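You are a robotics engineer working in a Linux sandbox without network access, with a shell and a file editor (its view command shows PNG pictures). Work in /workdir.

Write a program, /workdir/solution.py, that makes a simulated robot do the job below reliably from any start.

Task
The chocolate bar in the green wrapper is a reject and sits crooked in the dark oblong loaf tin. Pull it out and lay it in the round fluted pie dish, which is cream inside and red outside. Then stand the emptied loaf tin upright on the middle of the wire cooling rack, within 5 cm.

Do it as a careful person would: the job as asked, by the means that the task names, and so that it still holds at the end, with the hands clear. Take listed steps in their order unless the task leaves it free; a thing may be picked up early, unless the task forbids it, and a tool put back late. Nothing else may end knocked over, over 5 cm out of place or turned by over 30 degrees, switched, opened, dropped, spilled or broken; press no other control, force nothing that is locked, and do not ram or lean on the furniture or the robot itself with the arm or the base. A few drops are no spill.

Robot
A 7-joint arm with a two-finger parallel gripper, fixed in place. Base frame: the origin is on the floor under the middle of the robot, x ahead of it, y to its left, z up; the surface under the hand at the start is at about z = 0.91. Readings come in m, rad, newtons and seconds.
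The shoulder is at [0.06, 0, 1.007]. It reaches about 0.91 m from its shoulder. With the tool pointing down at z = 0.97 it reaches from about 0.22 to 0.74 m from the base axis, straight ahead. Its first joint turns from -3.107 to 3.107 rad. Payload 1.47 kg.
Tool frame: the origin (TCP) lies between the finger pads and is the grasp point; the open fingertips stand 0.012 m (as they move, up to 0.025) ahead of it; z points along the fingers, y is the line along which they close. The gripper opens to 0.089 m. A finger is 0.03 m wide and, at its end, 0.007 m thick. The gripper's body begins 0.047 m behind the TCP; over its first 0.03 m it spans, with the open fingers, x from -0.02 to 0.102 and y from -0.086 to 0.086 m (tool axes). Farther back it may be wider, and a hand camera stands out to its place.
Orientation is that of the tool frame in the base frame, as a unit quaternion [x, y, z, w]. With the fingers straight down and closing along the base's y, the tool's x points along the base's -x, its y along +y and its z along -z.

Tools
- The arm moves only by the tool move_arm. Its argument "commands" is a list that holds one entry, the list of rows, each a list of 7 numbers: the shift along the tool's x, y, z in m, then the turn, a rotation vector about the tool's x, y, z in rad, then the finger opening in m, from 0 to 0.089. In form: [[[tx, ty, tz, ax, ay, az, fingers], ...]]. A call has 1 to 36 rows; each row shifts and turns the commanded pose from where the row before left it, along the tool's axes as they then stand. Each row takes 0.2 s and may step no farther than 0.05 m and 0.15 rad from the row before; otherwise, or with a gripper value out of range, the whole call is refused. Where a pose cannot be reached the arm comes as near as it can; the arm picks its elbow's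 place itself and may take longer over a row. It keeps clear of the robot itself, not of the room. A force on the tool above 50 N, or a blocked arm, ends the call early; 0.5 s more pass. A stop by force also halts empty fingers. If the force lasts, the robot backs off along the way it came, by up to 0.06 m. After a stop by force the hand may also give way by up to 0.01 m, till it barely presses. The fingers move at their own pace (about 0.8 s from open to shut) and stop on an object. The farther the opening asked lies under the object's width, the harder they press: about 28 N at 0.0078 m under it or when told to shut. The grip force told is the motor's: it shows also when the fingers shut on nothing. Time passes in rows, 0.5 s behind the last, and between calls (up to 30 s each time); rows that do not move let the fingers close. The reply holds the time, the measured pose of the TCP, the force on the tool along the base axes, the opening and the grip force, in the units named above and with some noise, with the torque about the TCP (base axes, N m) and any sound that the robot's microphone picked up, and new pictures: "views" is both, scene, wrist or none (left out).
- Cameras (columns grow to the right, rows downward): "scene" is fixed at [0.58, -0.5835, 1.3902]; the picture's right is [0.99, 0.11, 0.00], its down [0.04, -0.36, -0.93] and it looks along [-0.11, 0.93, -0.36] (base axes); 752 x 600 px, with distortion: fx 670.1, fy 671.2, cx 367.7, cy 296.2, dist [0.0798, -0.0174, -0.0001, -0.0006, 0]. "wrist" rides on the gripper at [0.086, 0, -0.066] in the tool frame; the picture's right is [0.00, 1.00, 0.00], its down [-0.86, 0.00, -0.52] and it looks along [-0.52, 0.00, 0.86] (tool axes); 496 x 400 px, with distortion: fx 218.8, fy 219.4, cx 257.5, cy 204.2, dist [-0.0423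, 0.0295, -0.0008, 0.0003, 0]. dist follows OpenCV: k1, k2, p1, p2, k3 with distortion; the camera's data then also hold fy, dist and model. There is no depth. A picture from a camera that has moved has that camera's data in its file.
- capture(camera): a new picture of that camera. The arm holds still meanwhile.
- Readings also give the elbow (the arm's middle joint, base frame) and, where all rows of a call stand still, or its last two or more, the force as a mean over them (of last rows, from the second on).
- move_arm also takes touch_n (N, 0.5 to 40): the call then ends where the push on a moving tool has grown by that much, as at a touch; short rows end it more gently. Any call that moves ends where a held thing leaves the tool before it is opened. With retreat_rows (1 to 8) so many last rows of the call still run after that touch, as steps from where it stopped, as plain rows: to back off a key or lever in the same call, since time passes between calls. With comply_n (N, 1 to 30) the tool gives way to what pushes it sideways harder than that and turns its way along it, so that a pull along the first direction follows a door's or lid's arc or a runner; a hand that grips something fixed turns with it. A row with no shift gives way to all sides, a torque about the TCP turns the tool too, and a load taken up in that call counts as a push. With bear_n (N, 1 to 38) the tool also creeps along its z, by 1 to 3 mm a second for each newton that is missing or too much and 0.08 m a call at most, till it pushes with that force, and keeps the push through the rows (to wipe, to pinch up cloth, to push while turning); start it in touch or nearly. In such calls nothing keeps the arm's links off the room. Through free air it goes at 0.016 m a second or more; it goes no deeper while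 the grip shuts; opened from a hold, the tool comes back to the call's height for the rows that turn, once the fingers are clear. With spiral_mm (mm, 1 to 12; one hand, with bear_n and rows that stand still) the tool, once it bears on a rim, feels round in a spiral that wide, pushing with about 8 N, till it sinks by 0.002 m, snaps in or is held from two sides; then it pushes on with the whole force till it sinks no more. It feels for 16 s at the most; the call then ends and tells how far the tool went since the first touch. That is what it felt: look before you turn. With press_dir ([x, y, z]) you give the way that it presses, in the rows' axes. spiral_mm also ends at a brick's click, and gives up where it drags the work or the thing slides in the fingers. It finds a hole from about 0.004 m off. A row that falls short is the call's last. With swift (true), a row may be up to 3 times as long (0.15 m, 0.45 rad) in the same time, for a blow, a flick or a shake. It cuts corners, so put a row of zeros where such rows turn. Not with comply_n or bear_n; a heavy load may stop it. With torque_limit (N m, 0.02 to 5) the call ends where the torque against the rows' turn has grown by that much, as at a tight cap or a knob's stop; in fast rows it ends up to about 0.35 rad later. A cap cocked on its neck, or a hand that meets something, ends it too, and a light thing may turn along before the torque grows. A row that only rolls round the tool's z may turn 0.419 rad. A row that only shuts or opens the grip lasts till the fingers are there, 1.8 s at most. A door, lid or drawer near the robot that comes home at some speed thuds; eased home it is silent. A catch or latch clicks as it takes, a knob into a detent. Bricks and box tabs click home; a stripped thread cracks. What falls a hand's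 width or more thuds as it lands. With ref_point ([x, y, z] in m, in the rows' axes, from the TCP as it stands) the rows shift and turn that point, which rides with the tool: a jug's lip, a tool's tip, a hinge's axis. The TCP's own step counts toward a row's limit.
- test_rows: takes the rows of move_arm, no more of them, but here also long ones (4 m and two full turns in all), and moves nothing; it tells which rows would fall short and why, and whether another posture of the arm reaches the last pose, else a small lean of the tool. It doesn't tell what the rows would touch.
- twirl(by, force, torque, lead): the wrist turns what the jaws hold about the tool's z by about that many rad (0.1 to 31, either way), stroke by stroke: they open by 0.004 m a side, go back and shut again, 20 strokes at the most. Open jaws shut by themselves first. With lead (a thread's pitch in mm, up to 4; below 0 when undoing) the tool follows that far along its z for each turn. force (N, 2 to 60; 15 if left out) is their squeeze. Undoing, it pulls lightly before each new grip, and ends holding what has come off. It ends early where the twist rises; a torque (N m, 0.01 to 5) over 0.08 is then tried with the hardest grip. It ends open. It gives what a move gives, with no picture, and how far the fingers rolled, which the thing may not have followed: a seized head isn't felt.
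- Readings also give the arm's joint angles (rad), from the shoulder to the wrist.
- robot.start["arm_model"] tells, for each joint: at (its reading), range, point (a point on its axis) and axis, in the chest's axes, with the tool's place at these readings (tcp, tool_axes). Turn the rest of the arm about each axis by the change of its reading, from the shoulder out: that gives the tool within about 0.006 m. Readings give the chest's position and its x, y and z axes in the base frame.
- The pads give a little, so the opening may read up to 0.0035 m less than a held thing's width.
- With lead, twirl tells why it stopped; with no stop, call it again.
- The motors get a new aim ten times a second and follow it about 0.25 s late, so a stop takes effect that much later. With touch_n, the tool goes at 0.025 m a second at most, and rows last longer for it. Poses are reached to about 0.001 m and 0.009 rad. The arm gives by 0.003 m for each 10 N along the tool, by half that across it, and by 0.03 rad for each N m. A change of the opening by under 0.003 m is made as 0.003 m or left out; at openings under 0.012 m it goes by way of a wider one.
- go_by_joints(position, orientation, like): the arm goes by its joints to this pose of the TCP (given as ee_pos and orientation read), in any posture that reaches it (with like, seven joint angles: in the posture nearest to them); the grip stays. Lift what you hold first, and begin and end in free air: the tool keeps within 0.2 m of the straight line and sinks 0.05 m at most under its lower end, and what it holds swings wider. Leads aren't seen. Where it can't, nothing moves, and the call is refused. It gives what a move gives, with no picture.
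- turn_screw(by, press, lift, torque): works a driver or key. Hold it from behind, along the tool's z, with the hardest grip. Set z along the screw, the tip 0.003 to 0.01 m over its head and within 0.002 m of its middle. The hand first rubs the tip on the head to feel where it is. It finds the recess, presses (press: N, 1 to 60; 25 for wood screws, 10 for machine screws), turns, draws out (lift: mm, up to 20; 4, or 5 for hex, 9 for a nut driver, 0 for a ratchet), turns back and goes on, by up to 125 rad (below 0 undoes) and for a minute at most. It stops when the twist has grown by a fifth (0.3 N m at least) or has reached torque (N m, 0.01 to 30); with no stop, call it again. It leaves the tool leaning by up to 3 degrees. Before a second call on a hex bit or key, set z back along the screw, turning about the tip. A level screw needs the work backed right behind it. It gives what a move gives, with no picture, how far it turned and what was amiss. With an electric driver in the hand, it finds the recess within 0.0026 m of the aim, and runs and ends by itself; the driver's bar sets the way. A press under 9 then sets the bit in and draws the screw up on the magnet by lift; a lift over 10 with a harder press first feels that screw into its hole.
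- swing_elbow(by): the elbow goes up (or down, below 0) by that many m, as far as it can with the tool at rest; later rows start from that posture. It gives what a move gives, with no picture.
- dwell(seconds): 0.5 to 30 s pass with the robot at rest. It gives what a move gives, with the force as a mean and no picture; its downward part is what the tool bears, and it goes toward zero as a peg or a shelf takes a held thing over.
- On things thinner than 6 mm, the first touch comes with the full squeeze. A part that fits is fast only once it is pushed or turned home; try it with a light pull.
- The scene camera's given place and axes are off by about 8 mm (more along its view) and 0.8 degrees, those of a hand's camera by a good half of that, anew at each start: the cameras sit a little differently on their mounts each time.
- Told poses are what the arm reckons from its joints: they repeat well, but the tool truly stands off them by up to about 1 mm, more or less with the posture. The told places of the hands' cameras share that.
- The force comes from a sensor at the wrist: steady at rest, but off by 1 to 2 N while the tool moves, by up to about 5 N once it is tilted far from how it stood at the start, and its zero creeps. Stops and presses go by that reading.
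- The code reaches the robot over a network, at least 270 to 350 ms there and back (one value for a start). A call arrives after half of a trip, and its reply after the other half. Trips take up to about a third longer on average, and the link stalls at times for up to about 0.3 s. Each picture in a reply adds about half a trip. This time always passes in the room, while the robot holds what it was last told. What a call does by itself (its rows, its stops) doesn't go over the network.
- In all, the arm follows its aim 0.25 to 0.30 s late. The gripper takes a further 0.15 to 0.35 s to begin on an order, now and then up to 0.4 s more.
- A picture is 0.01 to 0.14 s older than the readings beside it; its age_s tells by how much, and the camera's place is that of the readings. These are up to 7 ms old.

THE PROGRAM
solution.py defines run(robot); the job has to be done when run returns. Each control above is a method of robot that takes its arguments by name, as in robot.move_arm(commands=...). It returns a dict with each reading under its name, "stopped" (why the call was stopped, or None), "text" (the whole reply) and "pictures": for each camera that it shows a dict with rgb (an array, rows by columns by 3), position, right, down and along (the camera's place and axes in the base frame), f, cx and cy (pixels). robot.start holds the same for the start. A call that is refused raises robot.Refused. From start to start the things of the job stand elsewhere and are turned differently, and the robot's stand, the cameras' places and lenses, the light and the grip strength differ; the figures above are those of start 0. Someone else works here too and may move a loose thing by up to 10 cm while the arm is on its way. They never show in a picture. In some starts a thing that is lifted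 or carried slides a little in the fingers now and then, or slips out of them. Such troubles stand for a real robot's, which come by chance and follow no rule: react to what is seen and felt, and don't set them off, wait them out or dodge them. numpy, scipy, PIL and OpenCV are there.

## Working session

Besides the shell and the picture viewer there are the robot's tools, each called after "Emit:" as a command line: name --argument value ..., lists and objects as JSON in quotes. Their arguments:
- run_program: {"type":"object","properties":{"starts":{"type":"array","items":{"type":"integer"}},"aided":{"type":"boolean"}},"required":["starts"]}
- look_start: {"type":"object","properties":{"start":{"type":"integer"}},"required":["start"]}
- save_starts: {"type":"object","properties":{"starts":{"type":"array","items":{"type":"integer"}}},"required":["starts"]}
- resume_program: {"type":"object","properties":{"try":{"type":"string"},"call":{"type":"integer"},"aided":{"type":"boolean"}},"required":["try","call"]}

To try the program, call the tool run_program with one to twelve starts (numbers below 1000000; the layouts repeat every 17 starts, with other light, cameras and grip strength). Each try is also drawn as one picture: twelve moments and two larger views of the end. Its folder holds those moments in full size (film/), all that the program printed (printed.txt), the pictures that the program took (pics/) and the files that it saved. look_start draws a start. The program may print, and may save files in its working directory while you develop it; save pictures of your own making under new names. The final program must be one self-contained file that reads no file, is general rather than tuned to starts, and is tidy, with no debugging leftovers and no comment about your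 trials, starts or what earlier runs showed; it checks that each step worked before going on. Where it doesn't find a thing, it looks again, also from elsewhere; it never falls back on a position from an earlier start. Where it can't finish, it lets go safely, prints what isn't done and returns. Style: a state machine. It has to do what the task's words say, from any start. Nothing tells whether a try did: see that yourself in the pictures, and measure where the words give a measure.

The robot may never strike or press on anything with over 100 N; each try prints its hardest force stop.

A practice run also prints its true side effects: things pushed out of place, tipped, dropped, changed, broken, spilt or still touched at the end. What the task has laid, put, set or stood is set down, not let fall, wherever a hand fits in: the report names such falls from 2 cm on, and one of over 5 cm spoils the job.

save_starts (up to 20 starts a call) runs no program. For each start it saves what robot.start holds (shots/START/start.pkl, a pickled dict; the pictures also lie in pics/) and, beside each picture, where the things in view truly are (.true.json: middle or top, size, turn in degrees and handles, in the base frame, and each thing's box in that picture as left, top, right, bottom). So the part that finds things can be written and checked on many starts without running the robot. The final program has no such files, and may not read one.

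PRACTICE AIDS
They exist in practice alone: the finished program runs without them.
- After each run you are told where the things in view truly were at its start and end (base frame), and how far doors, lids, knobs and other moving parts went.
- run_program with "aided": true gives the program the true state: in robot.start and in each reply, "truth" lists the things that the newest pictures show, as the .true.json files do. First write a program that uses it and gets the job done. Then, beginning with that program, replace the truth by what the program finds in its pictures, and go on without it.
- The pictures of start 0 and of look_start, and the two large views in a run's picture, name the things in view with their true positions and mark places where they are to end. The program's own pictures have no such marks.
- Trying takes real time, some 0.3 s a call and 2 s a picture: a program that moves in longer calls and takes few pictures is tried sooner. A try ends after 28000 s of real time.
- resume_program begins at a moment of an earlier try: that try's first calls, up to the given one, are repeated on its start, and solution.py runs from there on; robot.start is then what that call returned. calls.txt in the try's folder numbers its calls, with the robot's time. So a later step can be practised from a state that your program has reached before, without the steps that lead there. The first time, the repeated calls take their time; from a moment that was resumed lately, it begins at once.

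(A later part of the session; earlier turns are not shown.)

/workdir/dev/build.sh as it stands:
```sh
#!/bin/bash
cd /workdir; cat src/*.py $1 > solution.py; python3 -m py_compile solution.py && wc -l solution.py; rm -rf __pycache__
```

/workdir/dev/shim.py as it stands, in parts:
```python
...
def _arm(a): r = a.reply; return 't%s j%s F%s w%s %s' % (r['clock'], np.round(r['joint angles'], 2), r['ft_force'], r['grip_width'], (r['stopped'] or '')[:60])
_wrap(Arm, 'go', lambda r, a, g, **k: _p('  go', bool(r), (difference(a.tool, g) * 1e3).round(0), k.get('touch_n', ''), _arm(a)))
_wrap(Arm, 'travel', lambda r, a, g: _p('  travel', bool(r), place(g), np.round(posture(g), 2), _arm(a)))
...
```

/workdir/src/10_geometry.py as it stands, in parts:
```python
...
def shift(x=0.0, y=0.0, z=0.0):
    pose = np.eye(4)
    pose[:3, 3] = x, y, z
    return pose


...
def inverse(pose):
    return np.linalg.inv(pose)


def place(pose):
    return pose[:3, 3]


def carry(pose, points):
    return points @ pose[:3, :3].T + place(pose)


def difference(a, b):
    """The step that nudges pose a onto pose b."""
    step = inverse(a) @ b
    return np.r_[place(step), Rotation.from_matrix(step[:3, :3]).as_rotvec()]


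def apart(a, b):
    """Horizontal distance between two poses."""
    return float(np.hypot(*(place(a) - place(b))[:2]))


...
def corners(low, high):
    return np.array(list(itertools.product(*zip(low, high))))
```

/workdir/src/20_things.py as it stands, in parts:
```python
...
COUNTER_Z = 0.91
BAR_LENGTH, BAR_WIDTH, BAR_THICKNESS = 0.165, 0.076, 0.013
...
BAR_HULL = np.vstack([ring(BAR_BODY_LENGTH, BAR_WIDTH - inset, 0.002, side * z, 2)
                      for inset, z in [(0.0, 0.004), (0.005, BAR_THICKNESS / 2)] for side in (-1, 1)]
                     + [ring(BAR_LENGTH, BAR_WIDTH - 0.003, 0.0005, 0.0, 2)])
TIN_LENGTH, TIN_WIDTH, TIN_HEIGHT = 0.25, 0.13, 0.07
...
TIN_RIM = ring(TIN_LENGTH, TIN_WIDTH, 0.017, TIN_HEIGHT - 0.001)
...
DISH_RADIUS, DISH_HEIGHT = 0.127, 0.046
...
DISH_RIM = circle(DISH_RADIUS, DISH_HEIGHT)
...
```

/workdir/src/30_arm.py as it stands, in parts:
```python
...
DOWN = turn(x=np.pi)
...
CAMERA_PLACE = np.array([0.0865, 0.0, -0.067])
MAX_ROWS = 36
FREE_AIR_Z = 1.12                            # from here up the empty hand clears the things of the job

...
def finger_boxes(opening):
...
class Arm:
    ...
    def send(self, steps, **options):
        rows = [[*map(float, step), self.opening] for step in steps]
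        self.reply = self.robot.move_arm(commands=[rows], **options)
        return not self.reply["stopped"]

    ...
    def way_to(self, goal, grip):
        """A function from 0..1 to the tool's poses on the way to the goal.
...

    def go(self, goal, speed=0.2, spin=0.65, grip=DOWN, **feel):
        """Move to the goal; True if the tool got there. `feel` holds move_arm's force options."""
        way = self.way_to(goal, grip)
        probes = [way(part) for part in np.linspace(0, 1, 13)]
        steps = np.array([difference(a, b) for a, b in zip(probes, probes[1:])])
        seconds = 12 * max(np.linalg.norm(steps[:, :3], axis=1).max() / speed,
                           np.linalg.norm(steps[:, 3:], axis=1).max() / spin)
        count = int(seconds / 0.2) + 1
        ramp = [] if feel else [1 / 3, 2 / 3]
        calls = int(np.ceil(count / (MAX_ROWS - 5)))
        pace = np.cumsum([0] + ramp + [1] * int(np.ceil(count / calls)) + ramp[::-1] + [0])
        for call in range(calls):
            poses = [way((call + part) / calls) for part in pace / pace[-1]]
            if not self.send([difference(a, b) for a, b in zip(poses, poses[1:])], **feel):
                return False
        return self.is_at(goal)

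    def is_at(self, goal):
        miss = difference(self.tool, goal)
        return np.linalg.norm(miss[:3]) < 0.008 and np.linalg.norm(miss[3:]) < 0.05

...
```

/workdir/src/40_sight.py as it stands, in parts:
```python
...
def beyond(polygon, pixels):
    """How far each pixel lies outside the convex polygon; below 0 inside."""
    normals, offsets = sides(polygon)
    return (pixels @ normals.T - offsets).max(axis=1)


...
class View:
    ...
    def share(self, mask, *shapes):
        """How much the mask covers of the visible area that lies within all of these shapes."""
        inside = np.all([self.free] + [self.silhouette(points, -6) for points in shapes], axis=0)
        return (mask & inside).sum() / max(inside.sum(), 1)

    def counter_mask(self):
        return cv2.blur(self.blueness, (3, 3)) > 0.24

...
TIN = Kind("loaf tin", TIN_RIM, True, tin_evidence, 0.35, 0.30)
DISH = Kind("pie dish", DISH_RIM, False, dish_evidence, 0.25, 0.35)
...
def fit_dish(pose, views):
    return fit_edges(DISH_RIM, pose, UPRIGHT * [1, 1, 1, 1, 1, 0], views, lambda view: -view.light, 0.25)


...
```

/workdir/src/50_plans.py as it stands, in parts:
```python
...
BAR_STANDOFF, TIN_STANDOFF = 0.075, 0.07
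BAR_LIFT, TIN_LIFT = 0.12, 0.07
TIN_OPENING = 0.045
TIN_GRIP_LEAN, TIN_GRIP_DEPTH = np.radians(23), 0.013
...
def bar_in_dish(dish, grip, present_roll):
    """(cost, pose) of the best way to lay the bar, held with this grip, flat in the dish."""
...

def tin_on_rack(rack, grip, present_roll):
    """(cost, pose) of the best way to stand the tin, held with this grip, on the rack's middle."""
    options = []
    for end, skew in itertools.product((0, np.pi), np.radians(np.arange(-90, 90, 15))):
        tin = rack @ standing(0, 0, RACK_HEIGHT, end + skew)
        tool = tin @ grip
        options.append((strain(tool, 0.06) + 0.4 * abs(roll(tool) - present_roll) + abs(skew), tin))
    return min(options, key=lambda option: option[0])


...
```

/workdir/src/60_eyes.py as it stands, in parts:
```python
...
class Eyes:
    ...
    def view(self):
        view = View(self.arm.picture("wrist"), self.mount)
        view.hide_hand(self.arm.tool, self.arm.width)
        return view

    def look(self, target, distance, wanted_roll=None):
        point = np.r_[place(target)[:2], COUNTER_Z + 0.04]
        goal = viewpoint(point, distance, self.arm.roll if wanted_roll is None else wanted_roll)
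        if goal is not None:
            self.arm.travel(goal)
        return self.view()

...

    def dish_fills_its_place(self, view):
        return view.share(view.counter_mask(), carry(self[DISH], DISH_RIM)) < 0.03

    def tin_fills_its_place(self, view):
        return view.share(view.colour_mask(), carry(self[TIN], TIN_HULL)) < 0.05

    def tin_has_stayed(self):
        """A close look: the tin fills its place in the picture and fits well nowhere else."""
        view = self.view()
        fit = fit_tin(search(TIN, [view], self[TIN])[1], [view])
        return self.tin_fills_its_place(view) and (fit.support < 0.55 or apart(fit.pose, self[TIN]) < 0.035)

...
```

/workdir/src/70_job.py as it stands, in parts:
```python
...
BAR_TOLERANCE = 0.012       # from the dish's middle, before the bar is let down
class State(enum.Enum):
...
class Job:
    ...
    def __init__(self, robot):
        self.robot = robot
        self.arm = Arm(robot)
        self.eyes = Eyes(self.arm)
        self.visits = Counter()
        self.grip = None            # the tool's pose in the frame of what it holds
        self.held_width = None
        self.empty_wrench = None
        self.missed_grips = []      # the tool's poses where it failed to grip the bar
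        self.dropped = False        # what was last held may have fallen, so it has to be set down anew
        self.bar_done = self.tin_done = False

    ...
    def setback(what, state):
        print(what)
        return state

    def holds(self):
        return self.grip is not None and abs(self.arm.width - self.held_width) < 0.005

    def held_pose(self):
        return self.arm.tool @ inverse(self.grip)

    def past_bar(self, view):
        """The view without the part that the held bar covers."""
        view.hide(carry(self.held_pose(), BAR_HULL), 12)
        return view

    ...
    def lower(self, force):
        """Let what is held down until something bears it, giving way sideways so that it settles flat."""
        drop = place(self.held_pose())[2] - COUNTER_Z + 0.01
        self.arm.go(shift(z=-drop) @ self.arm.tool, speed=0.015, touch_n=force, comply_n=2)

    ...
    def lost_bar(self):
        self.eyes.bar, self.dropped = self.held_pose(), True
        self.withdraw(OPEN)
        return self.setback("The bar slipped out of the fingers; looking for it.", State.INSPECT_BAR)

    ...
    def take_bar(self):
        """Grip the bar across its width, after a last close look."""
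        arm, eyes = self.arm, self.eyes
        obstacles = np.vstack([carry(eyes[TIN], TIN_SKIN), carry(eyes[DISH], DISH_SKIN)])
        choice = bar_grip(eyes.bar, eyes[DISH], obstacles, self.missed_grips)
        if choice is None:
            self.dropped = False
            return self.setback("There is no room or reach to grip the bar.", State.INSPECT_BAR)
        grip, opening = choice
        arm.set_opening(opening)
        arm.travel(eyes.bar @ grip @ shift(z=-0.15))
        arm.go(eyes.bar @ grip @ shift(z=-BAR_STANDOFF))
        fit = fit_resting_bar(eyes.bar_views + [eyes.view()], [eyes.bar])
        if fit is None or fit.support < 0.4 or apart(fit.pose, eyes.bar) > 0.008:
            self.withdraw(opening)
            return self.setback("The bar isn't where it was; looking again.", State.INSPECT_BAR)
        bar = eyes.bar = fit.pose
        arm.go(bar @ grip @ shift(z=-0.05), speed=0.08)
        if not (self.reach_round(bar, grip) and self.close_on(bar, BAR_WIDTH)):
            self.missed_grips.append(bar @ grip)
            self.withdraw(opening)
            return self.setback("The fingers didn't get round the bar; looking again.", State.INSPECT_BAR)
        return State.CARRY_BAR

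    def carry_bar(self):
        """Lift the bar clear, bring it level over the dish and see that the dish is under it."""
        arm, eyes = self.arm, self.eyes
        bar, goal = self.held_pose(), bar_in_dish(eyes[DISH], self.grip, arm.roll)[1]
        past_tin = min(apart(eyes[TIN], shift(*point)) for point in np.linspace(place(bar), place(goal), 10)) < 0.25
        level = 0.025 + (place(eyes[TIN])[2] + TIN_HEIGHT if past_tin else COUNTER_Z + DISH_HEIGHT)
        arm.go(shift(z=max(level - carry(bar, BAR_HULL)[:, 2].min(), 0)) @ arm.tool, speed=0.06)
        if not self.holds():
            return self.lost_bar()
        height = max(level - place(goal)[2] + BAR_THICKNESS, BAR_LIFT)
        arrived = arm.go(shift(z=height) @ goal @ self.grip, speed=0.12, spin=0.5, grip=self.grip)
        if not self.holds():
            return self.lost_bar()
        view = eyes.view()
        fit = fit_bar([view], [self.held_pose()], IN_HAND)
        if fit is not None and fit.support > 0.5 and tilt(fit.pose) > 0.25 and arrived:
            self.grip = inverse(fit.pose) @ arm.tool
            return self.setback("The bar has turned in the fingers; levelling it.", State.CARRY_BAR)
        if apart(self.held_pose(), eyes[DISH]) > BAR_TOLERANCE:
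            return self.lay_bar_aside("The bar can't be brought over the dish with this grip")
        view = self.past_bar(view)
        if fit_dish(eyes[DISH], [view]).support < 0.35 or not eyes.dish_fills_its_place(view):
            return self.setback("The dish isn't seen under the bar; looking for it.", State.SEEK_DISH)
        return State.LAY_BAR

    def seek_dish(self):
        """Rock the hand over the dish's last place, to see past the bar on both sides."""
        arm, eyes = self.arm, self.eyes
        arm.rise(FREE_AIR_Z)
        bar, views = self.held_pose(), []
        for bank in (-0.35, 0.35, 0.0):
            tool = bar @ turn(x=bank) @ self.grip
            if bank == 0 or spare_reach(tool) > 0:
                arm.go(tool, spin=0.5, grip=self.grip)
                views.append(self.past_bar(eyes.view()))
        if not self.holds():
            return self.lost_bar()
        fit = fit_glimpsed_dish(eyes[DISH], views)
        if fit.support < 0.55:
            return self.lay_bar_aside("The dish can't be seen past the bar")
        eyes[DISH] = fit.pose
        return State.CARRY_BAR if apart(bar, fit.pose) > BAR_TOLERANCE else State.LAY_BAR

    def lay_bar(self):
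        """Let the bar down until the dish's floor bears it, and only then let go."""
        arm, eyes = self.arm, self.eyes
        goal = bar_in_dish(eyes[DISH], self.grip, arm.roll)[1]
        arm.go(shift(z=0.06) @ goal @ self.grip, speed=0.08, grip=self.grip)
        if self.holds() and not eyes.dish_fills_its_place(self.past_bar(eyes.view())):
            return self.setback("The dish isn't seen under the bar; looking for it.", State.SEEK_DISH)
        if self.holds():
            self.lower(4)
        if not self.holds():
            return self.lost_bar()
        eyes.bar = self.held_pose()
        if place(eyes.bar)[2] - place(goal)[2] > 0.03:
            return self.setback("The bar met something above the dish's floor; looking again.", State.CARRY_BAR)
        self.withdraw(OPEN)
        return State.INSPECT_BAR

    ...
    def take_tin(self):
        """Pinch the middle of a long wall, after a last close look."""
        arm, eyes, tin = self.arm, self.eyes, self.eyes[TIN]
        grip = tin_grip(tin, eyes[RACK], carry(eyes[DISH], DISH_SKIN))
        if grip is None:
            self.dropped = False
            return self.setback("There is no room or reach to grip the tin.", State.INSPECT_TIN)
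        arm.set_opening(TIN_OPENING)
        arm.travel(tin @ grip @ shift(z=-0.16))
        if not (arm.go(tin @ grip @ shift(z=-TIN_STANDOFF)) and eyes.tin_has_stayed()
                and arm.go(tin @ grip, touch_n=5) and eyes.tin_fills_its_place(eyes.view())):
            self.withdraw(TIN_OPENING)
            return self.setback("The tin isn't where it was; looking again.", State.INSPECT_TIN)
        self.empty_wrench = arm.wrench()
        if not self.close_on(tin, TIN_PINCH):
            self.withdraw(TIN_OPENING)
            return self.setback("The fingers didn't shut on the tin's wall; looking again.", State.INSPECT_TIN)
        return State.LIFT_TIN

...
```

```bash
cd /workdir && for r in runs/0{12,13,14,19,20}_*; do echo "$(basename $r): $(grep -v '^Done' $r/printed.txt | cut -c1-34 | uniq -c | tr -s ' ' | tr '\n' '|' | cut -c1-200)"; done; cat dev/stress.py dev/stress2.py dev/stress4.py
```

```text
012_*: 
013_*: 
014_*: 
019_start204: 
019_start205: 
019_start206:  1 The tin isn't where it was; lookin|
019_start207:  1 The tin isn't where it was; lookin|
019_start208: 
019_start209:  1 The bar slipped out of the fingers| 1 The tin doesn't hang by its middle|
019_start210: 
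019_start211: 
019_start212: 
020_start213:  2 The bar slipped out of the fingers|
020_start214: 
020_start215:  16 The tin isn't where it was; lookin| 1 Not done: the loaf tin isn't known|
020_start216:  1 The tin doesn't hang by its middle|
020_start217: 
020_start218:  2 The bar slipped out of the fingers|
020_start219:  1 The tin isn't where it was; lookin|
020_start220: 


_run0 = run
def run(robot):
    seed = int(np.asarray(robot.start['pictures']['scene']['rgb']).astype(np.int64).sum()) % 100000
    rng = np.random.default_rng(seed)
    plan = dict(bar=rng.uniform(0.15, 1.0), tin=int(rng.integers(1, 6)))
    _p('STRESS', plan); print('STRESS', plan)
    go0 = Arm.go
    def drop(arm):
        arm.set_opening(OPEN if arm.width > 0.05 else 0.04); arm.set_opening(SHUT); _p('STRESS dropped at', place(arm.tool))
    def go(arm, goal, **k):
        if k.get('speed') == 0.12 and plan['bar'] is not None:
            go0(arm, arm.way_to(goal, k['grip'])(plan['bar']), **k); plan['bar'] = None; drop(arm); return False
        r = go0(arm, goal, **k)
        if k.get('speed') == 0.1 and k.get('spin') == 0.4:
            plan['tin'] -= 1
            if plan['tin'] == 0: drop(arm)
        return r
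    Arm.go = go
    _run0(robot)


_run0 = run
def run(robot):
    seed = int(np.asarray(robot.start['pictures']['scene']['rgb']).astype(np.int64).sum()) % 100000
    rng = np.random.default_rng(seed)
    def off():
        a, r = rng.uniform(0, 6.28), rng.uniform(0.03, 0.1); return shift(r * np.cos(a), r * np.sin(a))
    def once(name, fn, after=False):
        f = getattr(Job, name); done = []
        def g(self):
            if not done and not after: done.append(1); fn(self)
            r = f(self)
            if not done: done.append(1); fn(self)
            return r
        setattr(Job, name, g)
    def move(kind):
        def fn(self): o = off(); _p('STRESS', kind.name, place(o)); print('STRESS', kind.name, place(o)); self.eyes[kind] = o @ self.eyes[kind]
        return fn
    def lose(self):
        k = [TIN, DISH, RACK, None][rng.integers(4)]; print('STRESS lose', k and k.name); _p('STRESS lose', k and k.name)
        if k is None: self.eyes.bar = None
        else: self.eyes[k] = self.eyes[[x for x in (TIN, DISH, RACK) if x is not k][rng.integers(2)]]
    def both(self):
        o = off(); _p('STRESS bar', place(o)); print('STRESS bar', place(o)); self.eyes[TIN] = o @ self.eyes[TIN]; self.eyes.bar = o @ self.eyes.bar
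    once('survey', lose, True); once('carry_bar', move(DISH)); once('carry_tin', move(RACK)); once('take_bar', both)
    _run0(robot)


_run0 = run
def run(robot):
    seed = int(np.asarray(robot.start['pictures']['scene']['rgb']).astype(np.int64).sum()) % 100000
    rng = np.random.default_rng(seed)
    lay0 = Job.lay_bar; n = [0]
    def lay(self):
        if n[0] >= 2:
            lay0(self); return State.DONE
        n[0] += 1
        for _ in range(50):
            a, r = rng.uniform(0, 6.28), rng.uniform(0.05, 0.12); o = shift(r * np.cos(a), r * np.sin(a))
            if spare_reach(o @ self.arm.tool) > 0.005 and apart(o @ self.held_pose(), self.eyes[TIN]) > 0.2: break
        _p('STRESS aside', place(o)); self.arm.go(o @ self.arm.tool, grip=self.grip)
        st = self.lay_bar_aside('STRESS %.3f' % r); self.dropped = True
        return st
    Job.lay_bar = lay
    _run0(robot)grep: runs/012_*/printed.txt: No such file or directory
grep: runs/013_*/printed.txt: No such file or directory
grep: runs/014_*/printed.txt: No such file or directory
```

```bash
cd /workdir && cp -r src /tmp/src_v20 && python3 - <<'EOF'
import re
def sub(path, old, new):
    s=open(path).read(); assert s.count(old)==1,(path,old,s.count(old)); open(path,'w').write(s.replace(old,new))

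sub('src/30_arm.py','''    def go(self, goal, speed=0.2, spin=0.65, grip=DOWN, **feel):
        """Move to the goal; True if the tool got there. `feel` holds move_arm's force options."""
        way = self.way_to(goal, grip)
        probes = [way(part) for part in np.linspace(0, 1, 13)]
        steps = np.array([difference(a, b) for a, b in zip(probes, probes[1:])])
        seconds = 12 * max(np.linalg.norm(steps[:, :3], axis=1).max() / speed,
                           np.linalg.norm(steps[:, 3:], axis=1).max() / spin)
        count = int(seconds / 0.2) + 1
        ramp = [] if feel else [1 / 3, 2 / 3]
        calls = int(np.ceil(count / (MAX_ROWS - 5)))
        pace = np.cumsum([0] + ramp + [1] * int(np.ceil(count / calls)) + ramp[::-1] + [0])
        for call in range(calls):
            poses = [way((call + part) / calls) for part in pace / pace[-1]]
            if not self.send([difference(a, b) for a, b in zip(poses, poses[1:])], **feel):
                return False
        return self.is_at(goal)
''','''    def follow(self, way, speed=0.2, spin=0.65, **feel):
        """Move along the way; True if the tool got to its end. `feel` holds move_arm's force options."""
        parts = np.linspace(0, 1, 25)
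        steps = steps_between([way(part) for part in parts])
        times = np.r_[0, np.cumsum(np.maximum(np.linalg.norm(steps[:, :3], axis=1) / speed,
                                              np.linalg.norm(steps[:, 3:], axis=1) / spin))]
        count = int(times[-1] / ROW_SECONDS) + 1
        ramp = [] if feel else [1 / 3, 2 / 3]
        calls = int(np.ceil(count / (MAX_ROWS - 5)))
        pace = np.cumsum([0] + ramp + [1] * int(np.ceil(count / calls)) + ramp[::-1] + [0])
        for call in range(calls):
            moments = times[-1] * (call + pace / pace[-1]) / calls
            if not self.send(steps_between([way(part) for part in np.interp(moments, times, parts)]), **feel):
                return False
        return self.is_at(way(1))

    def go(self, goal, grip=DOWN, **manner):
        """Move straight to the goal; True if the tool got there."""
        return self.follow(self.way_to(goal, grip), **manner)
''')
sub('src/30_arm.py','MAX_ROWS = 36\n','MAX_ROWS, ROW_SECONDS = 36, 0.2\n')
sub('src/10_geometry.py','''def apart(a, b):''','''def steps_between(poses):
    return np.array([difference(a, b) for a, b in zip(poses, poses[1:])])


def apart(a, b):''')

sub('src/50_plans.py','BAR_LIFT, TIN_LIFT = 0.12, 0.07\n','BAR_LIFT, TIN_LIFT = 0.07, 0.07\n')
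sub('src/50_plans.py','''def tin_on_rack(''','''def skimming(tool, grip, tin):
    """The tool's pose moved up or down so that the held bar and the fingertips just clear the rims near them.

    Carried this low, a bar that slips has no far way to fall.
    """
    bar = tool @ inverse(grip)
    from_tin = beyond(carry(tin, TIN_RIM)[:, :2], place(bar)[None, :2])[0]
    level = np.interp(from_tin, [0.10, 0.125], [place(tin)[2] + TIN_HEIGHT + 0.025, COUNTER_Z + DISH_HEIGHT + 0.015])
    points = [carry(bar, BAR_HULL)] + [carry(tool, corners(*box)) for box in finger_boxes(BAR_WIDTH)[:2]]
    return shift(z=level - np.vstack(points)[:, 2].min()) @ tool


def tin_on_rack(''')

sub('src/70_job.py','''        """Lift the bar clear, bring it level over the dish and see that the dish is under it."""
        arm, eyes = self.arm, self.eyes
        bar, goal = self.held_pose(), bar_in_dish(eyes[DISH], self.grip, arm.roll)[1]
        past_tin = min(apart(eyes[TIN], shift(*point)) for point in np.linspace(place(bar), place(goal), 10)) < 0.25
        level = 0.025 + (place(eyes[TIN])[2] + TIN_HEIGHT if past_tin else COUNTER_Z + DISH_HEIGHT)
        arm.go(shift(z=max(level - carry(bar, BAR_HULL)[:, 2].min(), 0)) @ arm.tool, speed=0.06)
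        if not self.holds():
            return self.lost_bar()
        height = max(level - place(goal)[2] + BAR_THICKNESS, BAR_LIFT)
        arrived = arm.go(shift(z=height) @ goal @ self.grip, speed=0.12, spin=0.5, grip=self.grip)
''','''        """Lift the bar clear, bring it low and level over the dish and see that the dish is under it."""
        arm, eyes = self.arm, self.eyes
        arm.go(skimming(arm.tool, self.grip, eyes[TIN]), speed=0.06)
        if not self.holds():
            return self.lost_bar()
        way = arm.way_to(bar_in_dish(eyes[DISH], self.grip, arm.roll)[1] @ self.grip, self.grip)
        arrived = arm.follow(lambda part: skimming(way(part), self.grip, eyes[TIN]), speed=0.12, spin=0.5)
''')
sub('src/70_job.py','''        view = self.past_bar(view)
        if fit_dish(eyes[DISH], [view]).support < 0.35 or not eyes.dish_fills_its_place(view):
''','''        if not eyes.dish_has_stayed(self.past_bar(view)):
''')
sub('src/70_job.py','''        return State.CARRY_BAR if apart(bar, fit.pose) > BAR_TOLERANCE else State.LAY_BAR
''','''        if apart(bar, fit.pose) > BAR_TOLERANCE:
            return State.CARRY_BAR
        arm.go(skimming(arm.tool, self.grip, eyes[TIN]), speed=0.06)
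        return State.LAY_BAR
''')
sub('src/70_job.py','''        arm, eyes = self.arm, self.eyes
        goal = bar_in_dish(eyes[DISH], self.grip, arm.roll)[1]
        arm.go(shift(z=0.06) @ goal @ self.grip, speed=0.08, grip=self.grip)
        if self.holds() and not eyes.dish_fills_its_place(self.past_bar(eyes.view())):
            return self.setback("The dish isn't seen under the bar; looking for it.", State.SEEK_DISH)
        if self.holds():
            self.lower(4)
        if not self.holds():
            return self.lost_bar()
        eyes.bar = self.held_pose()
        if place(eyes.bar)[2] - place(goal)[2] > 0.03:
            return self.setback("The bar met something above the dish's floor; looking again.", State.CARRY_BAR)
''','''        if self.holds():
            self.lower(4)
        if not self.holds():
            return self.lost_bar()
        self.eyes.bar = self.held_pose()
        if place(self.eyes.bar)[2] > COUNTER_Z + DISH_HEIGHT - 0.003:
            return self.setback("The bar met something above the dish's floor; looking again.", State.SEEK_DISH)
''')
sub('src/60_eyes.py','''    def dish_fills_its_place(self, view):
        return view.share(view.counter_mask(), carry(self[DISH], DISH_RIM)) < 0.03
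''','''    def dish_has_stayed(self, view):
        """A close look: the dish's rim is where it was, and no counter shows within it."""
        fit = fit_dish(self[DISH], [view])
        return (fit.support > 0.3 and apart(fit.pose, self[DISH]) < 0.012
                and view.share(view.counter_mask(), carry(self[DISH], DISH_RIM)) < 0.03)
''')
sub('src/70_job.py','''        """Pinch the middle of a long wall, after a last close look."""
        arm, eyes, tin = self.arm, self.eyes, self.eyes[TIN]
''','''        """Pinch the middle of a long wall, after a last close look.

        Close looks show only a part of the tin, so they yield to a full view that has found it unmoved.
        """
        arm, eyes, tin = self.arm, self.eyes, self.eyes[TIN]
        confirmed = any(apart(tin, doubted) < 0.01 for doubted in self.doubted_tins)
''')
sub('src/70_job.py','''        if not (arm.go(tin @ grip @ shift(z=-TIN_STANDOFF)) and eyes.tin_has_stayed()
                and arm.go(tin @ grip, touch_n=5) and eyes.tin_fills_its_place(eyes.view())):
''','''        if not (arm.go(tin @ grip @ shift(z=-TIN_STANDOFF)) and (confirmed or eyes.tin_has_stayed())
                and arm.go(tin @ grip, touch_n=5) and (confirmed or eyes.tin_fills_its_place(eyes.view()))):
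            self.doubted_tins.append(tin)
''')
sub('src/70_job.py','''        self.dropped = False        # what''','''        self.doubted_tins = []      # the tin's poses where a close look or a touch spoke against them
        self.dropped = False        # what''')
EOF
grep -n "arm.go(\|self.go(" src/*.py | grep -v "speed=\|grip=\|touch_n" ; sed -i "s/^_wrap(Arm, 'go', lambda r, a, g, \*\*k: _p('  go', bool(r), (difference(a.tool, g) \* 1e3).round(0)/_wrap(Arm, 'follow', lambda r, a, g, **k: _p('  go', bool(r), place(a.tool), (difference(a.tool, g(1)) * 1e3).round(0)/" dev/shim.py; grep -n "follow" dev/shim.py | cut -c1-100; dev/build.sh dev/shim.py; awk 'length>120' src/*.py
```

```text
src/30_arm.py:179:            self.go(shift(z=gain) @ self.tool)
src/30_arm.py:190:            self.go(above)
src/30_arm.py:191:        return self.is_at(goal) or self.go(goal)
src/60_eyes.py:132:            self.arm.go(max((self.arm.tool @ shift(y=step) for step in (-0.07, 0.07)), key=spare_reach))
src/70_job.py:182:        arm.go(eyes.bar @ grip @ shift(z=-BAR_STANDOFF))
src/70_job.py:271:        if not (arm.go(tin @ grip @ shift(z=-TIN_STANDOFF)) and (confirmed or eyes.tin_has_stayed())
21:_wrap(Arm, 'follow', lambda r, a, g, **k: _p('  go', bool(r), place(a.tool), (difference(a.tool, 
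1387 solution.py
```

Emit:
run_program --starts '[213,215,205,204,210,214]'

```text
start 213: the program ran to its end; ended at 214 s after 117 calls; force stops 0; side effects: none; picture: runs/021_start213/film.png
truly, at the start (base frame, m): chocolate bar middle [0.34, 0.381, 0.964], turned -45.0 degrees; pie dish top [0.248, 0.644, 0.917], turned 50.0 degrees; loaf tin middle [0.325, 0.396, 0.945], turned 45.0 degrees; rack top [0.573, 0.233, 0.928], turned -45.0 degrees; cooker oven dial middle [-0.102, 0.594, 0.857], turned to 0.0 degrees (shut 0.0, open 260.0); pie dish middle [0.248, 0.644, 0.932], turned 50.0 degrees; cooker-side drawer middle [0.195, 0.52, 0.771], slid to 0.0 (shut 0.0, open 0.38)
truly, at the end (base frame, m): chocolate bar middle [0.25, 0.645, 0.924], turned -46.0 degrees; pie dish top [0.248, 0.644, 0.917], turned 50.0 degrees; loaf tin middle [0.572, 0.237, 0.963], turned -45.0 degrees; pie dish middle [0.248, 0.644, 0.932], turned 50.0 degrees; cooker-side drawer middle [0.195, 0.52, 0.771], slid to 0.0 (shut 0.0, open 0.38)
truly, parts that move: cooker oven dial turns from 0 (shut) to 260 (open) degrees: 0 at the start, 0 to 0 on the way, 0 at the end; cooker-side drawer slides from 0 (shut) to 380 (open) mm: 0 at the start, 0 to 0 on the way, 0 at the end; corner drawer slides from 0 (shut) to 380 (open) mm: 0 at the start, 0 to 0 on the way, 0 at the end
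The bar slipped out of the fingers; looking for it.
Done: the bar lies in the dish and the tin stands on the middle of the rack.

start 215: the program ran to its end; ended at 191 s after 104 calls; force stops 0; side effects: none; picture: runs/021_start215/film.png
truly, at the start (base frame, m): chocolate bar middle [0.352, 0.35, 0.964], turned -42.0 degrees; pie dish top [0.212, 0.594, 0.917], turned -45.0 degrees; loaf tin middle [0.336, 0.364, 0.945], turned 48.0 degrees; rack top [0.525, 0.222, 0.928], turned 48.0 degrees; pie dish middle [0.212, 0.594, 0.932], turned -45.0 degrees; cooker oven dial middle [-0.066, 0.63, 0.857], turned to 0.0 degrees (shut 0.0, open 260.0); cooker-side drawer middle [0.23, 0.556, 0.771], slid to 0.0 (shut 0.0, open 0.38)
truly, at the end (base frame, m): chocolate bar middle [0.213, 0.593, 0.924], turned -30.0 degrees; pie dish top [0.212, 0.594, 0.917], turned -45.0 degrees; loaf tin middle [0.526, 0.222, 0.963], turned 49.0 degrees; pie dish middle [0.212, 0.594, 0.932], turned -45.0 degrees; cooker-side drawer middle [0.23, 0.556, 0.771], slid to 0.0 (shut 0.0, open 0.38)
truly, parts that move: cooker oven dial turns from 0 (shut) to 260 (open) degrees: 0 at the start, 0 to 0 on the way, 0 at the end; cooker-side drawer slides from 0 (shut) to 380 (open) mm: 0 at the start, 0 to 0 on the way, 0 at the end; corner drawer slides from 0 (shut) to 380 (open) mm: 0 at the start, 0 to 0 on the way, 0 at the end; cooker front right knob turns from 180 (shut) to 0 (open) degrees: 180 at the start, 180 to 180 on the way, 180 at the end; microwave timer dial turns from 0 (shut) to 270 (open) degrees: 0 at the start, 0 to 0 on the way, 0 at the end; microwave power dial turns from -60 (shut) to 60 (open) degrees: 60 at the start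, 60 to 60 on the way, 60 at the end
The tin isn't where it was; looking again.
Done: the bar lies in the dish and the tin stands on the middle of the rack.

start 205: the program ran to its end; ended at 219 s after 120 calls; force stops 0; side effects: none; picture: runs/021_start205/film.png
truly, at the start (base frame, m): chocolate bar middle [0.591, 0.525, 0.919], turned -137.0 degrees; pie dish top [0.678, 0.216, 0.917], turned -176.0 degrees; loaf tin middle [0.37, 0.056, 0.945], turned -97.0 degrees; rack top [0.575, -0.308, 0.928], turned -89.0 degrees; cooker oven dial middle [0.298, 0.442, 0.857], turned to 0.0 degrees (shut 0.0, open 260.0); cooker front right knob middle [0.298, 0.573, 0.857], turned to 180.0 degrees (shut 180.0, open 0.0)
truly, at the end (base frame, m): chocolate bar middle [0.68, 0.214, 0.924], turned -161.0 degrees; pie dish top [0.678, 0.216, 0.917], turned -176.0 degrees; loaf tin middle [0.575, -0.305, 0.963], turned 92.0 degrees; pie dish middle [0.678, 0.216, 0.932], turned -176.0 degrees; cooker-side drawer middle [0.456, 0.18, 0.771], slid to 0.0 (shut 0.0, open 0.38)
truly, parts that move: cooker oven dial turns from 0 (shut) to 260 (open) degrees: 0 at the start, 0 to 0 on the way, 0 at the end; cooker front right knob turns from 180 (shut) to 0 (open) degrees: 180 at the start, 180 to 180 on the way, 180 at the end; cooker-side drawer slides from 0 (shut) to 380 (open) mm: 0 at the start, 0 to 0 on the way, 0 at the end; corner drawer slides from 0 (shut) to 380 (open) mm: 0 at the start, 0 to 0 on the way, 0 at the end; cooker back right knob turns from 180 (shut) to 0 (open) degrees: 180 at the start, 180 to 180 on the way, 180 at the end; cooker back left knob turns from 180 (shut) to 0 (open) degrees: 180 at the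 start, 180 to 180 on the way, 180 at the end; microwave timer dial turns from 0 (shut) to 270 (open) degrees: 0 at the start, 0 to 0 on the way, 0 at the end; microwave power dial turns from -60 (shut) to 60 (open) degrees: 60 at the start, 60 to 60 on the way, 60 at the end
The tin isn't where it was; looking again.
Done: the bar lies in the dish and the tin stands on the middle of the rack.

start 204: the program ran to its end; ended at 177 s after 100 calls; force stops 0; side effects: none; picture: runs/021_start204/film.png
truly, at the start (base frame, m): chocolate bar middle [0.293, 0.373, 0.964], turned 130.0 degrees; loaf tin middle [0.307, 0.357, 0.945], turned -140.0 degrees; rack top [0.636, 0.243, 0.928], turned -42.0 degrees; cooling rack middle [0.636, 0.243, 0.919], turned -42.0 degrees
truly, at the end (base frame, m): chocolate bar middle [0.245, 0.68, 0.924], turned -135.0 degrees; pie dish top [0.246, 0.68, 0.917], turned 138.0 degrees; loaf tin middle [0.632, 0.245, 0.963], turned 137.0 degrees; pie dish middle [0.246, 0.68, 0.932], turned 138.0 degrees; cooker-side drawer middle [0.195, 0.52, 0.771], slid to 0.0 (shut 0.0, open 0.38)
truly, parts that move: corner drawer slides from 0 (shut) to 380 (open) mm: 0 at the start, 0 to 0 on the way, 0 at the end; cooker-side drawer slides from 0 (shut) to 380 (open) mm: 0 at the start, 0 to 0 on the way, 0 at the end; cooker oven dial turns from 0 (shut) to 260 (open) degrees: 0 at the start, 0 to 0 on the way, 0 at the end; cooker front right knob turns from 180 (shut) to 0 (open) degrees: 180 at the start, 180 to 180 on the way, 180 at the end
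Done: the bar lies in the dish and the tin stands on the middle of the rack.

start 210: the program ran to its end; ended at 211 s after 111 calls; force stops 0; side effects: none; picture: runs/021_start210/film.png
truly, at the start (base frame, m): chocolate bar middle [0.34, 0.381, 0.964], turned -45.0 degrees; pie dish top [0.277, 0.679, 0.917], turned 58.0 degrees; loaf tin middle [0.325, 0.396, 0.945], turned 45.0 degrees; rack top [0.573, 0.233, 0.928], turned -45.0 degrees; cooling rack middle [0.573, 0.233, 0.919], turned -45.0 degrees
truly, at the end (base frame, m): chocolate bar middle [0.279, 0.68, 0.924], turned -93.0 degrees; pie dish top [0.277, 0.679, 0.917], turned 58.0 degrees; loaf tin middle [0.572, 0.236, 0.963], turned -45.0 degrees; pie dish middle [0.277, 0.679, 0.932], turned 58.0 degrees; cooker-side drawer middle [0.195, 0.52, 0.771], slid to 0.0 (shut 0.0, open 0.38); cooker oven dial middle [-0.102, 0.594, 0.857], turned to 0.0 degrees (shut 0.0, open 260.0)
truly, parts that move: corner drawer slides from 0 (shut) to 380 (open) mm: 0 at the start, 0 to 0 on the way, 0 at the end; cooker-side drawer slides from 0 (shut) to 380 (open) mm: 0 at the start, 0 to 0 on the way, 0 at the end; cooker oven dial turns from 0 (shut) to 260 (open) degrees: 0 at the start, 0 to 0 on the way, 0 at the end
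The tin isn't where it was; looking again.
Done: the bar lies in the dish and the tin stands on the middle of the rack.

start 214: the program ran to its end; ended at 192 s after 106 calls; force stops 0; side effects: none; picture: runs/021_start214/film.png
truly, at the start (base frame, m): chocolate bar middle [0.21, 0.338, 0.964], turned -141.0 degrees; pie dish top [0.305, 0.61, 0.917], turned 134.0 degrees; loaf tin middle [0.227, 0.352, 0.945], turned -51.0 degrees; rack top [0.643, 0.234, 0.928], turned -45.0 degrees
truly, at the end (base frame, m): chocolate bar middle [0.305, 0.611, 0.924], turned -127.0 degrees; pie dish top [0.305, 0.61, 0.917], turned 134.0 degrees; loaf tin middle [0.642, 0.235, 0.963], turned -46.0 degrees; pie dish middle [0.305, 0.61, 0.932], turned 134.0 degrees; cooker-side drawer middle [0.265, 0.52, 0.771], slid to 0.0 (shut 0.0, open 0.38); cooling rack middle [0.643, 0.234, 0.919], turned -45.0 degrees
truly, parts that move: cooker-side drawer slides from 0 (shut) to 380 (open) mm: 0 at the start, 0 to 0 on the way, 0 at the end; cooker oven dial turns from 0 (shut) to 260 (open) degrees: 0 at the start, 0 to 0 on the way, 0 at the end; corner drawer slides from 0 (shut) to 380 (open) mm: 0 at the start, 0 to 0 on the way, 0 at the end; microwave power dial turns from -60 (shut) to 60 (open) degrees: 60 at the start, 60 to 60 on the way, 60 at the end; microwave timer dial turns from 0 (shut) to 270 (open) degrees: 0 at the start, 0 to 0 on the way, 0 at the end
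Done: the bar lies in the dish and the tin stands on the middle of the rack.
```

```bash
cd /workdir && for r in runs/021_*; do echo "#### $r"; awk '/^== /{p=($2=="CARRY_BAR"||$2=="LAY_BAR"||$2=="SEEK_DISH")} p' $r/out.txt | sed -E 's/j\[[^]]*\]//' | cut -c1-170; done; for r in runs/021_start205 runs/021_start210; do echo "#### $r"; awk '/^== /{p=($2=="TAKE_TIN"||$2=="INSPECT_TIN")} p' $r/out.txt | grep -v "travel\|open" | sed -E 's/j\[[^]]*\]//' | cut -c1-150 | head -30; done
```

```text
#### runs/021_start204
== CARRY_BAR
  go True [0.2945 0.37   1.0588] [ 0.  0.  0. -0.  0.  0.]  t55.6  F[0.0, 0.1, -1.3] w0.0755 
  go True [0.2441 0.6793 0.9926] [-0.  0.  0. -5. -2. -2.]  t61.2  F[0.1, -0.2, -1.1] w0.0755 
  pic 13 wrist
    fit_bar 0.71 (0.2428 0.6785 0.9749 h-135.2 t5.4) 
    fit_dish 0.56 (0.2416 0.6796 0.9100 h0.0 t0.0) 
    share 0.001
== LAY_BAR
  go False [0.2438 0.6799 0.9377] [-11.   1.  29.   6.   5.   3.] 4 t66.8  F[-0.4, -0.1, 0.3] w0.0755 stopped in row 21: the force on the tool changed by as much 
  open 0.089 0.0888 None
  go True [0.2219 0.658  1.0222] [ 0.  0. -0. -2. -1.  1.]  t71.5  F[-0.1, 0.0, 0.1] w0.0888 
  open 0.089 0.0888 None
#### runs/021_start205
== CARRY_BAR
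  go True [0.5932 0.5256 0.9945] [-0.  0. -0.  0.  0. -0.]  t64.0  F[-0.2, -0.2, -0.9] w0.0756 
  go True [0.6808 0.2152 0.9952] [ 0.  0.  0.  8. -0.  2.]  t68.6  F[-0.1, 0.2, -0.7] w0.0756 
  pic 13 wrist
    fit_bar 0.77 (0.6796 0.2147 0.9691 h19.1 t1.8) 
    fit_dish 0.63 (0.6775 0.2138 0.9100 h0.0 t0.0) 
    share 0.000
== LAY_BAR
  go False [0.6819 0.2149 0.939 ] [-8. -1. 20. -4. -3. -1.] 4 t74.4  F[-0.3, 0.2, 0.1] w0.0756 stopped in row 22: the force on the tool changed by as much 
  open 0.089 0.0888 None
  go True [0.6524 0.2044 1.0236] [ 0. -0.  0. -0. -0.  0.]  t79.0  F[-0.1, 0.1, 0.2] w0.0888 
  open 0.089 0.0888 None
#### runs/021_start210
== CARRY_BAR
  go True [0.339  0.3833 1.0591] [-0.  0.  0. -0. -0.  0.]  t61.1  F[0.1, 0.0, -1.4] w0.0756 
  go True [0.2778 0.6777 0.9924] [ 0.  2.  1. -4. -5.  5.]  t65.9  F[0.1, -0.5, -1.3] w0.0756 
  pic 13 wrist
    fit_bar 0.77 (0.2776 0.6791 0.9798 h87.5 t2.3) 
    fit_dish 0.59 (0.2780 0.6764 0.9100 h0.0 t0.0) 
    share 0.000
== LAY_BAR
  go False [0.2783 0.6781 0.938 ] [-11.  -0.  29.  -0.  -0.   0.] 4 t71.6  F[0.0, -0.4, 0.5] w0.0756 stopped in row 21: the force on the tool changed by as much 
  open 0.089 0.0888 None
  go True [0.2763 0.6471 1.023 ] [-0.  1.  0. -0. -0. -0.]  t76.4  F[-0.1, -0.2, -0.3] w0.0888 
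  open 0.089 0.0888 None
#### runs/021_start213
== CARRY_BAR
  go False [0.3377 0.3823 1.0404] [ -5.  -0. -18.   4.  -2.  -2.]  t56.1  F[-0.3, 0.3, -0.4] w0.06 stopped in row 9: the held thing left the tool; the commande
  open 0.089 0.0888 None
  go True [0.3217 0.3996 1.1275] [ 0. -0.  0.  0.  0.  2.]  t61.5  F[-0.3, 0.1, 0.2] w0.0888 
  open 0.089 0.0888 None
== CARRY_BAR
  go True [0.3371 0.3822 1.0585] [ 0. -0. -1.  0.  0. -0.]  t93.8  F[0.3, 0.2, -1.3] w0.0756 
  go True [0.2489 0.645  0.9914] [ 0. -2. -0.  2.  4.  1.]  t98.3  F[0.5, 0.4, -1.5] w0.0756 
  pic 18 wrist
    fit_bar 0.85 (0.2492 0.6447 0.9809 h133.7 t1.9) 
    fit_dish 0.59 (0.2484 0.6434 0.9100 h0.0 t0.0) 
    share 0.000
== LAY_BAR
  go False [0.2493 0.645  0.9381] [-10.  -0.  29.  -1.  -1.   1.] 4 t103.8  F[0.4, 0.1, 0.2] w0.0756 stopped in row 21: the force on the tool changed by as much 
  open 0.089 0.0888 None
  go True [0.2703 0.6228 1.0231] [-0.  0.  0.  1.  1. -1.]  t108.4  F[0.2, 0.4, -0.2] w0.0888 
  open 0.089 0.0888 None
#### runs/021_start214
== CARRY_BAR
  go True [0.2111 0.3386 1.0586] [-0.  1. -1.  2.  1. -0.]  t58.2  F[-0.1, -0.2, -2.0] w0.0756 
  go True [0.304  0.6093 0.9917] [ 0.  1. -0.  7. -1.  0.]  t62.7  F[-0.3, -0.1, -1.1] w0.0756 
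  pic 13 wrist
    fit_bar 0.96 (0.3047 0.6100 0.9832 h52.9 t2.5) 
    fit_dish 0.56 (0.3027 0.6084 0.9100 h0.0 t0.0) 
    share 0.002
== LAY_BAR
  go False [0.3043 0.6097 0.939 ] [-11.   0.  30.  -3.   1.   1.] 4 t68.2  F[-0.2, 0.0, 0.1] w0.0756 stopped in row 20: the force on the tool changed by as much 
  open 0.089 0.0889 None
  go True [0.2858 0.5858 1.0242] [-0.  0.  0.  0. -0.  0.]  t73.0  F[-0.1, -0.1, 0.0] w0.0889 
  open 0.089 0.0889 None
#### runs/021_start215
== CARRY_BAR
  go True [0.3505 0.3497 1.0558] [-0. -0.  0.  1.  2. -2.]  t54.1  F[0.4, 0.1, -1.0] w0.0756 
  go True [0.2119 0.5932 0.9875] [-0. -1. -0.  0.  2.  5.]  t58.6  F[-0.1, 0.0, -0.9] w0.0756 
  pic 12 wrist
    fit_bar 0.85 (0.2116 0.5935 0.9818 h151.0 t1.4) 
    fit_dish 0.42 (0.2080 0.5940 0.9100 h0.0 t0.0) 
    share 0.006
== LAY_BAR
  go False [0.2123 0.5939 0.934 ] [-0.  1. 31. -2.  1. -0.] 4 t64.2  F[0.1, -0.1, 0.1] w0.0756 stopped in row 21: the force on the tool changed by as much 
  open 0.089 0.0889 None
  go True [0.2118 0.5937 1.0247] [ 0. -0.  1.  0.  0.  0.]  t68.9  F[0.2, 0.1, 0.0] w0.0889 
  open 0.089 0.0889 None
#### runs/021_start205
== INSPECT_TIN
  pic 18 wrist
   search cooling rack 1 0.70 (0.5750 -0.3050 0.9100 h92.0 t0.0)
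  pic 19 wrist
   search cooling rack 1 0.78 (0.5750 -0.3050 0.9100 h92.0 t0.0)
  pic 20 wrist
   search loaf tin 1 0.90 (0.3700 0.0550 0.9100 h85.0 t0.0)
    fit_tin 1.00 (0.3704 0.0556 0.9100 h83.8 t0.0) 
== TAKE_TIN
  go True [0.4527 0.0471 1.0307] [-0.  0.  0. -1.  2. -0.]  t110.3  F[-0.5, 0.4, 0.2] w0.0451 
  pic 21 wrist
   search loaf tin 1 0.42 (0.3850 -0.0300 0.9100 h83.0 t0.0)
    fit_tin 0.70 (0.3853 -0.0329 0.9100 h83.6 t0.0) 
    share 0.407
  go True [0.4879 0.0426 1.1137] [ 1. -0.  0. -0. -0.  0.]  t116.0  F[-0.5, 0.3, 0.2] w0.0451 
== INSPECT_TIN
  go True [0.4878 0.0432 1.1199] [-1.  0. -0. -0. -0.  0.]  t120.0  F[-0.5, 0.3, -0.1] w0.0888 
  pic 22 wrist
   search cooling rack 1 0.85 (0.5750 -0.3050 0.9100 h92.0 t0.0)
  pic 23 wrist
   search loaf tin 1 0.89 (0.3850 -0.0350 0.9100 h83.0 t0.0)
    fit_tin 1.00 (0.3853 -0.0340 0.9100 h83.9 t0.0) 
  pic 24 wrist
   search loaf tin 1 0.89 (0.3850 -0.0350 0.9100 h85.0 t0.0)
    fit_tin 1.00 (0.3850 -0.0346 0.9100 h84.0 t0.0) 
== TAKE_TIN
  go True [ 0.4672 -0.043   1.031 ] [-0.  0.  0. -1. -1.  3.]  t135.9  F[-0.5, 0.2, 0.0] w0.0444 
  pic 25 wrist
   search loaf tin 1 0.51 (0.3850 -0.0400 0.9100 h83.0 t0.0)
    fit_tin 0.56 (0.3863 -0.0326 0.9100 h82.5 t0.0) 
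#### runs/021_start210
== INSPECT_TIN
  pic 18 wrist
   search cooling rack 1 0.73 (0.5700 0.2350 0.9100 h135.0 t0.0)
  pic 19 wrist
   search loaf tin 1 0.92 (0.3250 0.3950 0.9100 h45.0 t0.0)
    fit_tin 1.00 (0.3262 0.3953 0.9100 h44.9 t0.0) 
== TAKE_TIN
  go True [0.3838 0.337  1.0308] [ 0.  1. -0.  0.  0.  2.]  t105.0  F[0.0, -0.5, 0.0] w0.0456 
  pic 20 wrist
   search loaf tin 1 0.47 (0.3750 0.4350 0.9100 h45.0 t0.0)
    fit_tin 0.82 (0.3762 0.4344 0.9100 h44.2 t0.0) 
    share 0.003
  go True [0.4087 0.3116 1.1141] [ 0. -0.  0. -0. -0.  0.]  t111.0  F[0.0, -0.4, -0.2] w0.0456 
== INSPECT_TIN
  go True [0.4088 0.3115 1.12  ] [ 0. -0.  0. -0. -0. -0.]  t115.4  F[0.1, -0.5, -0.3] w0.0888 
  pic 21 wrist
   search cooling rack 1 0.73 (0.5700 0.2350 0.9100 h135.0 t0.0)
  pic 22 wrist
   search loaf tin 1 0.78 (0.3750 0.4350 0.9100 h43.0 t0.0)
    fit_tin 1.00 (0.3744 0.4354 0.9100 h44.4 t0.0) 
  pic 23 wrist
   search loaf tin 1 0.92 (0.3750 0.4350 0.9100 h45.0 t0.0)
    fit_tin 1.00 (0.3746 0.4359 0.9100 h44.5 t0.0) 
== TAKE_TIN
  go True [0.4329 0.3775 1.0294] [-1. -0. -1.  3.  2.  1.]  t131.0  F[0.1, -0.6, -0.1] w0.0449 
  pic 24 wrist
   search loaf tin 1 0.44 (0.3800 0.4400 0.9100 h43.0 t0.0)
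    fit_tin 0.84 (0.3746 0.4336 0.9100 h45.2 t0.0) 
    share 0.000
  go True [0.4129 0.3963 0.9661] [ 0.  0. -0. -8. -4.  3.] 5 t136.6  F[0.0, -0.4, -0.1] w0.0449 
```

View /workdir/runs/021_start213/film.png

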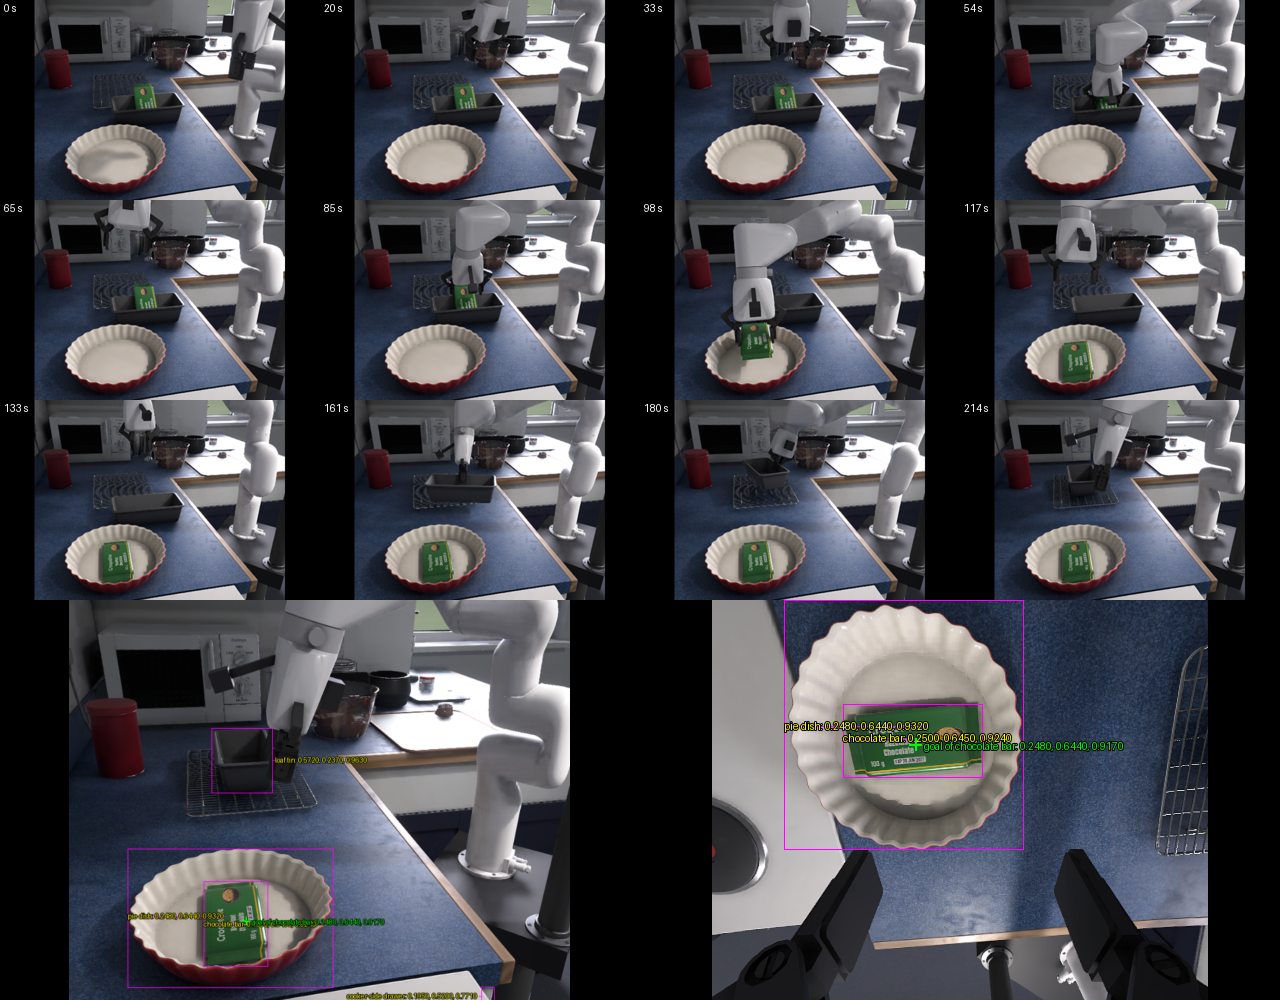

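```bash
cd /workdir && cat dev/shim.py dev/stress2.py > /tmp/extra.py && dev/build.sh /tmp/extra.py
```

```text
1414 solution.py
```

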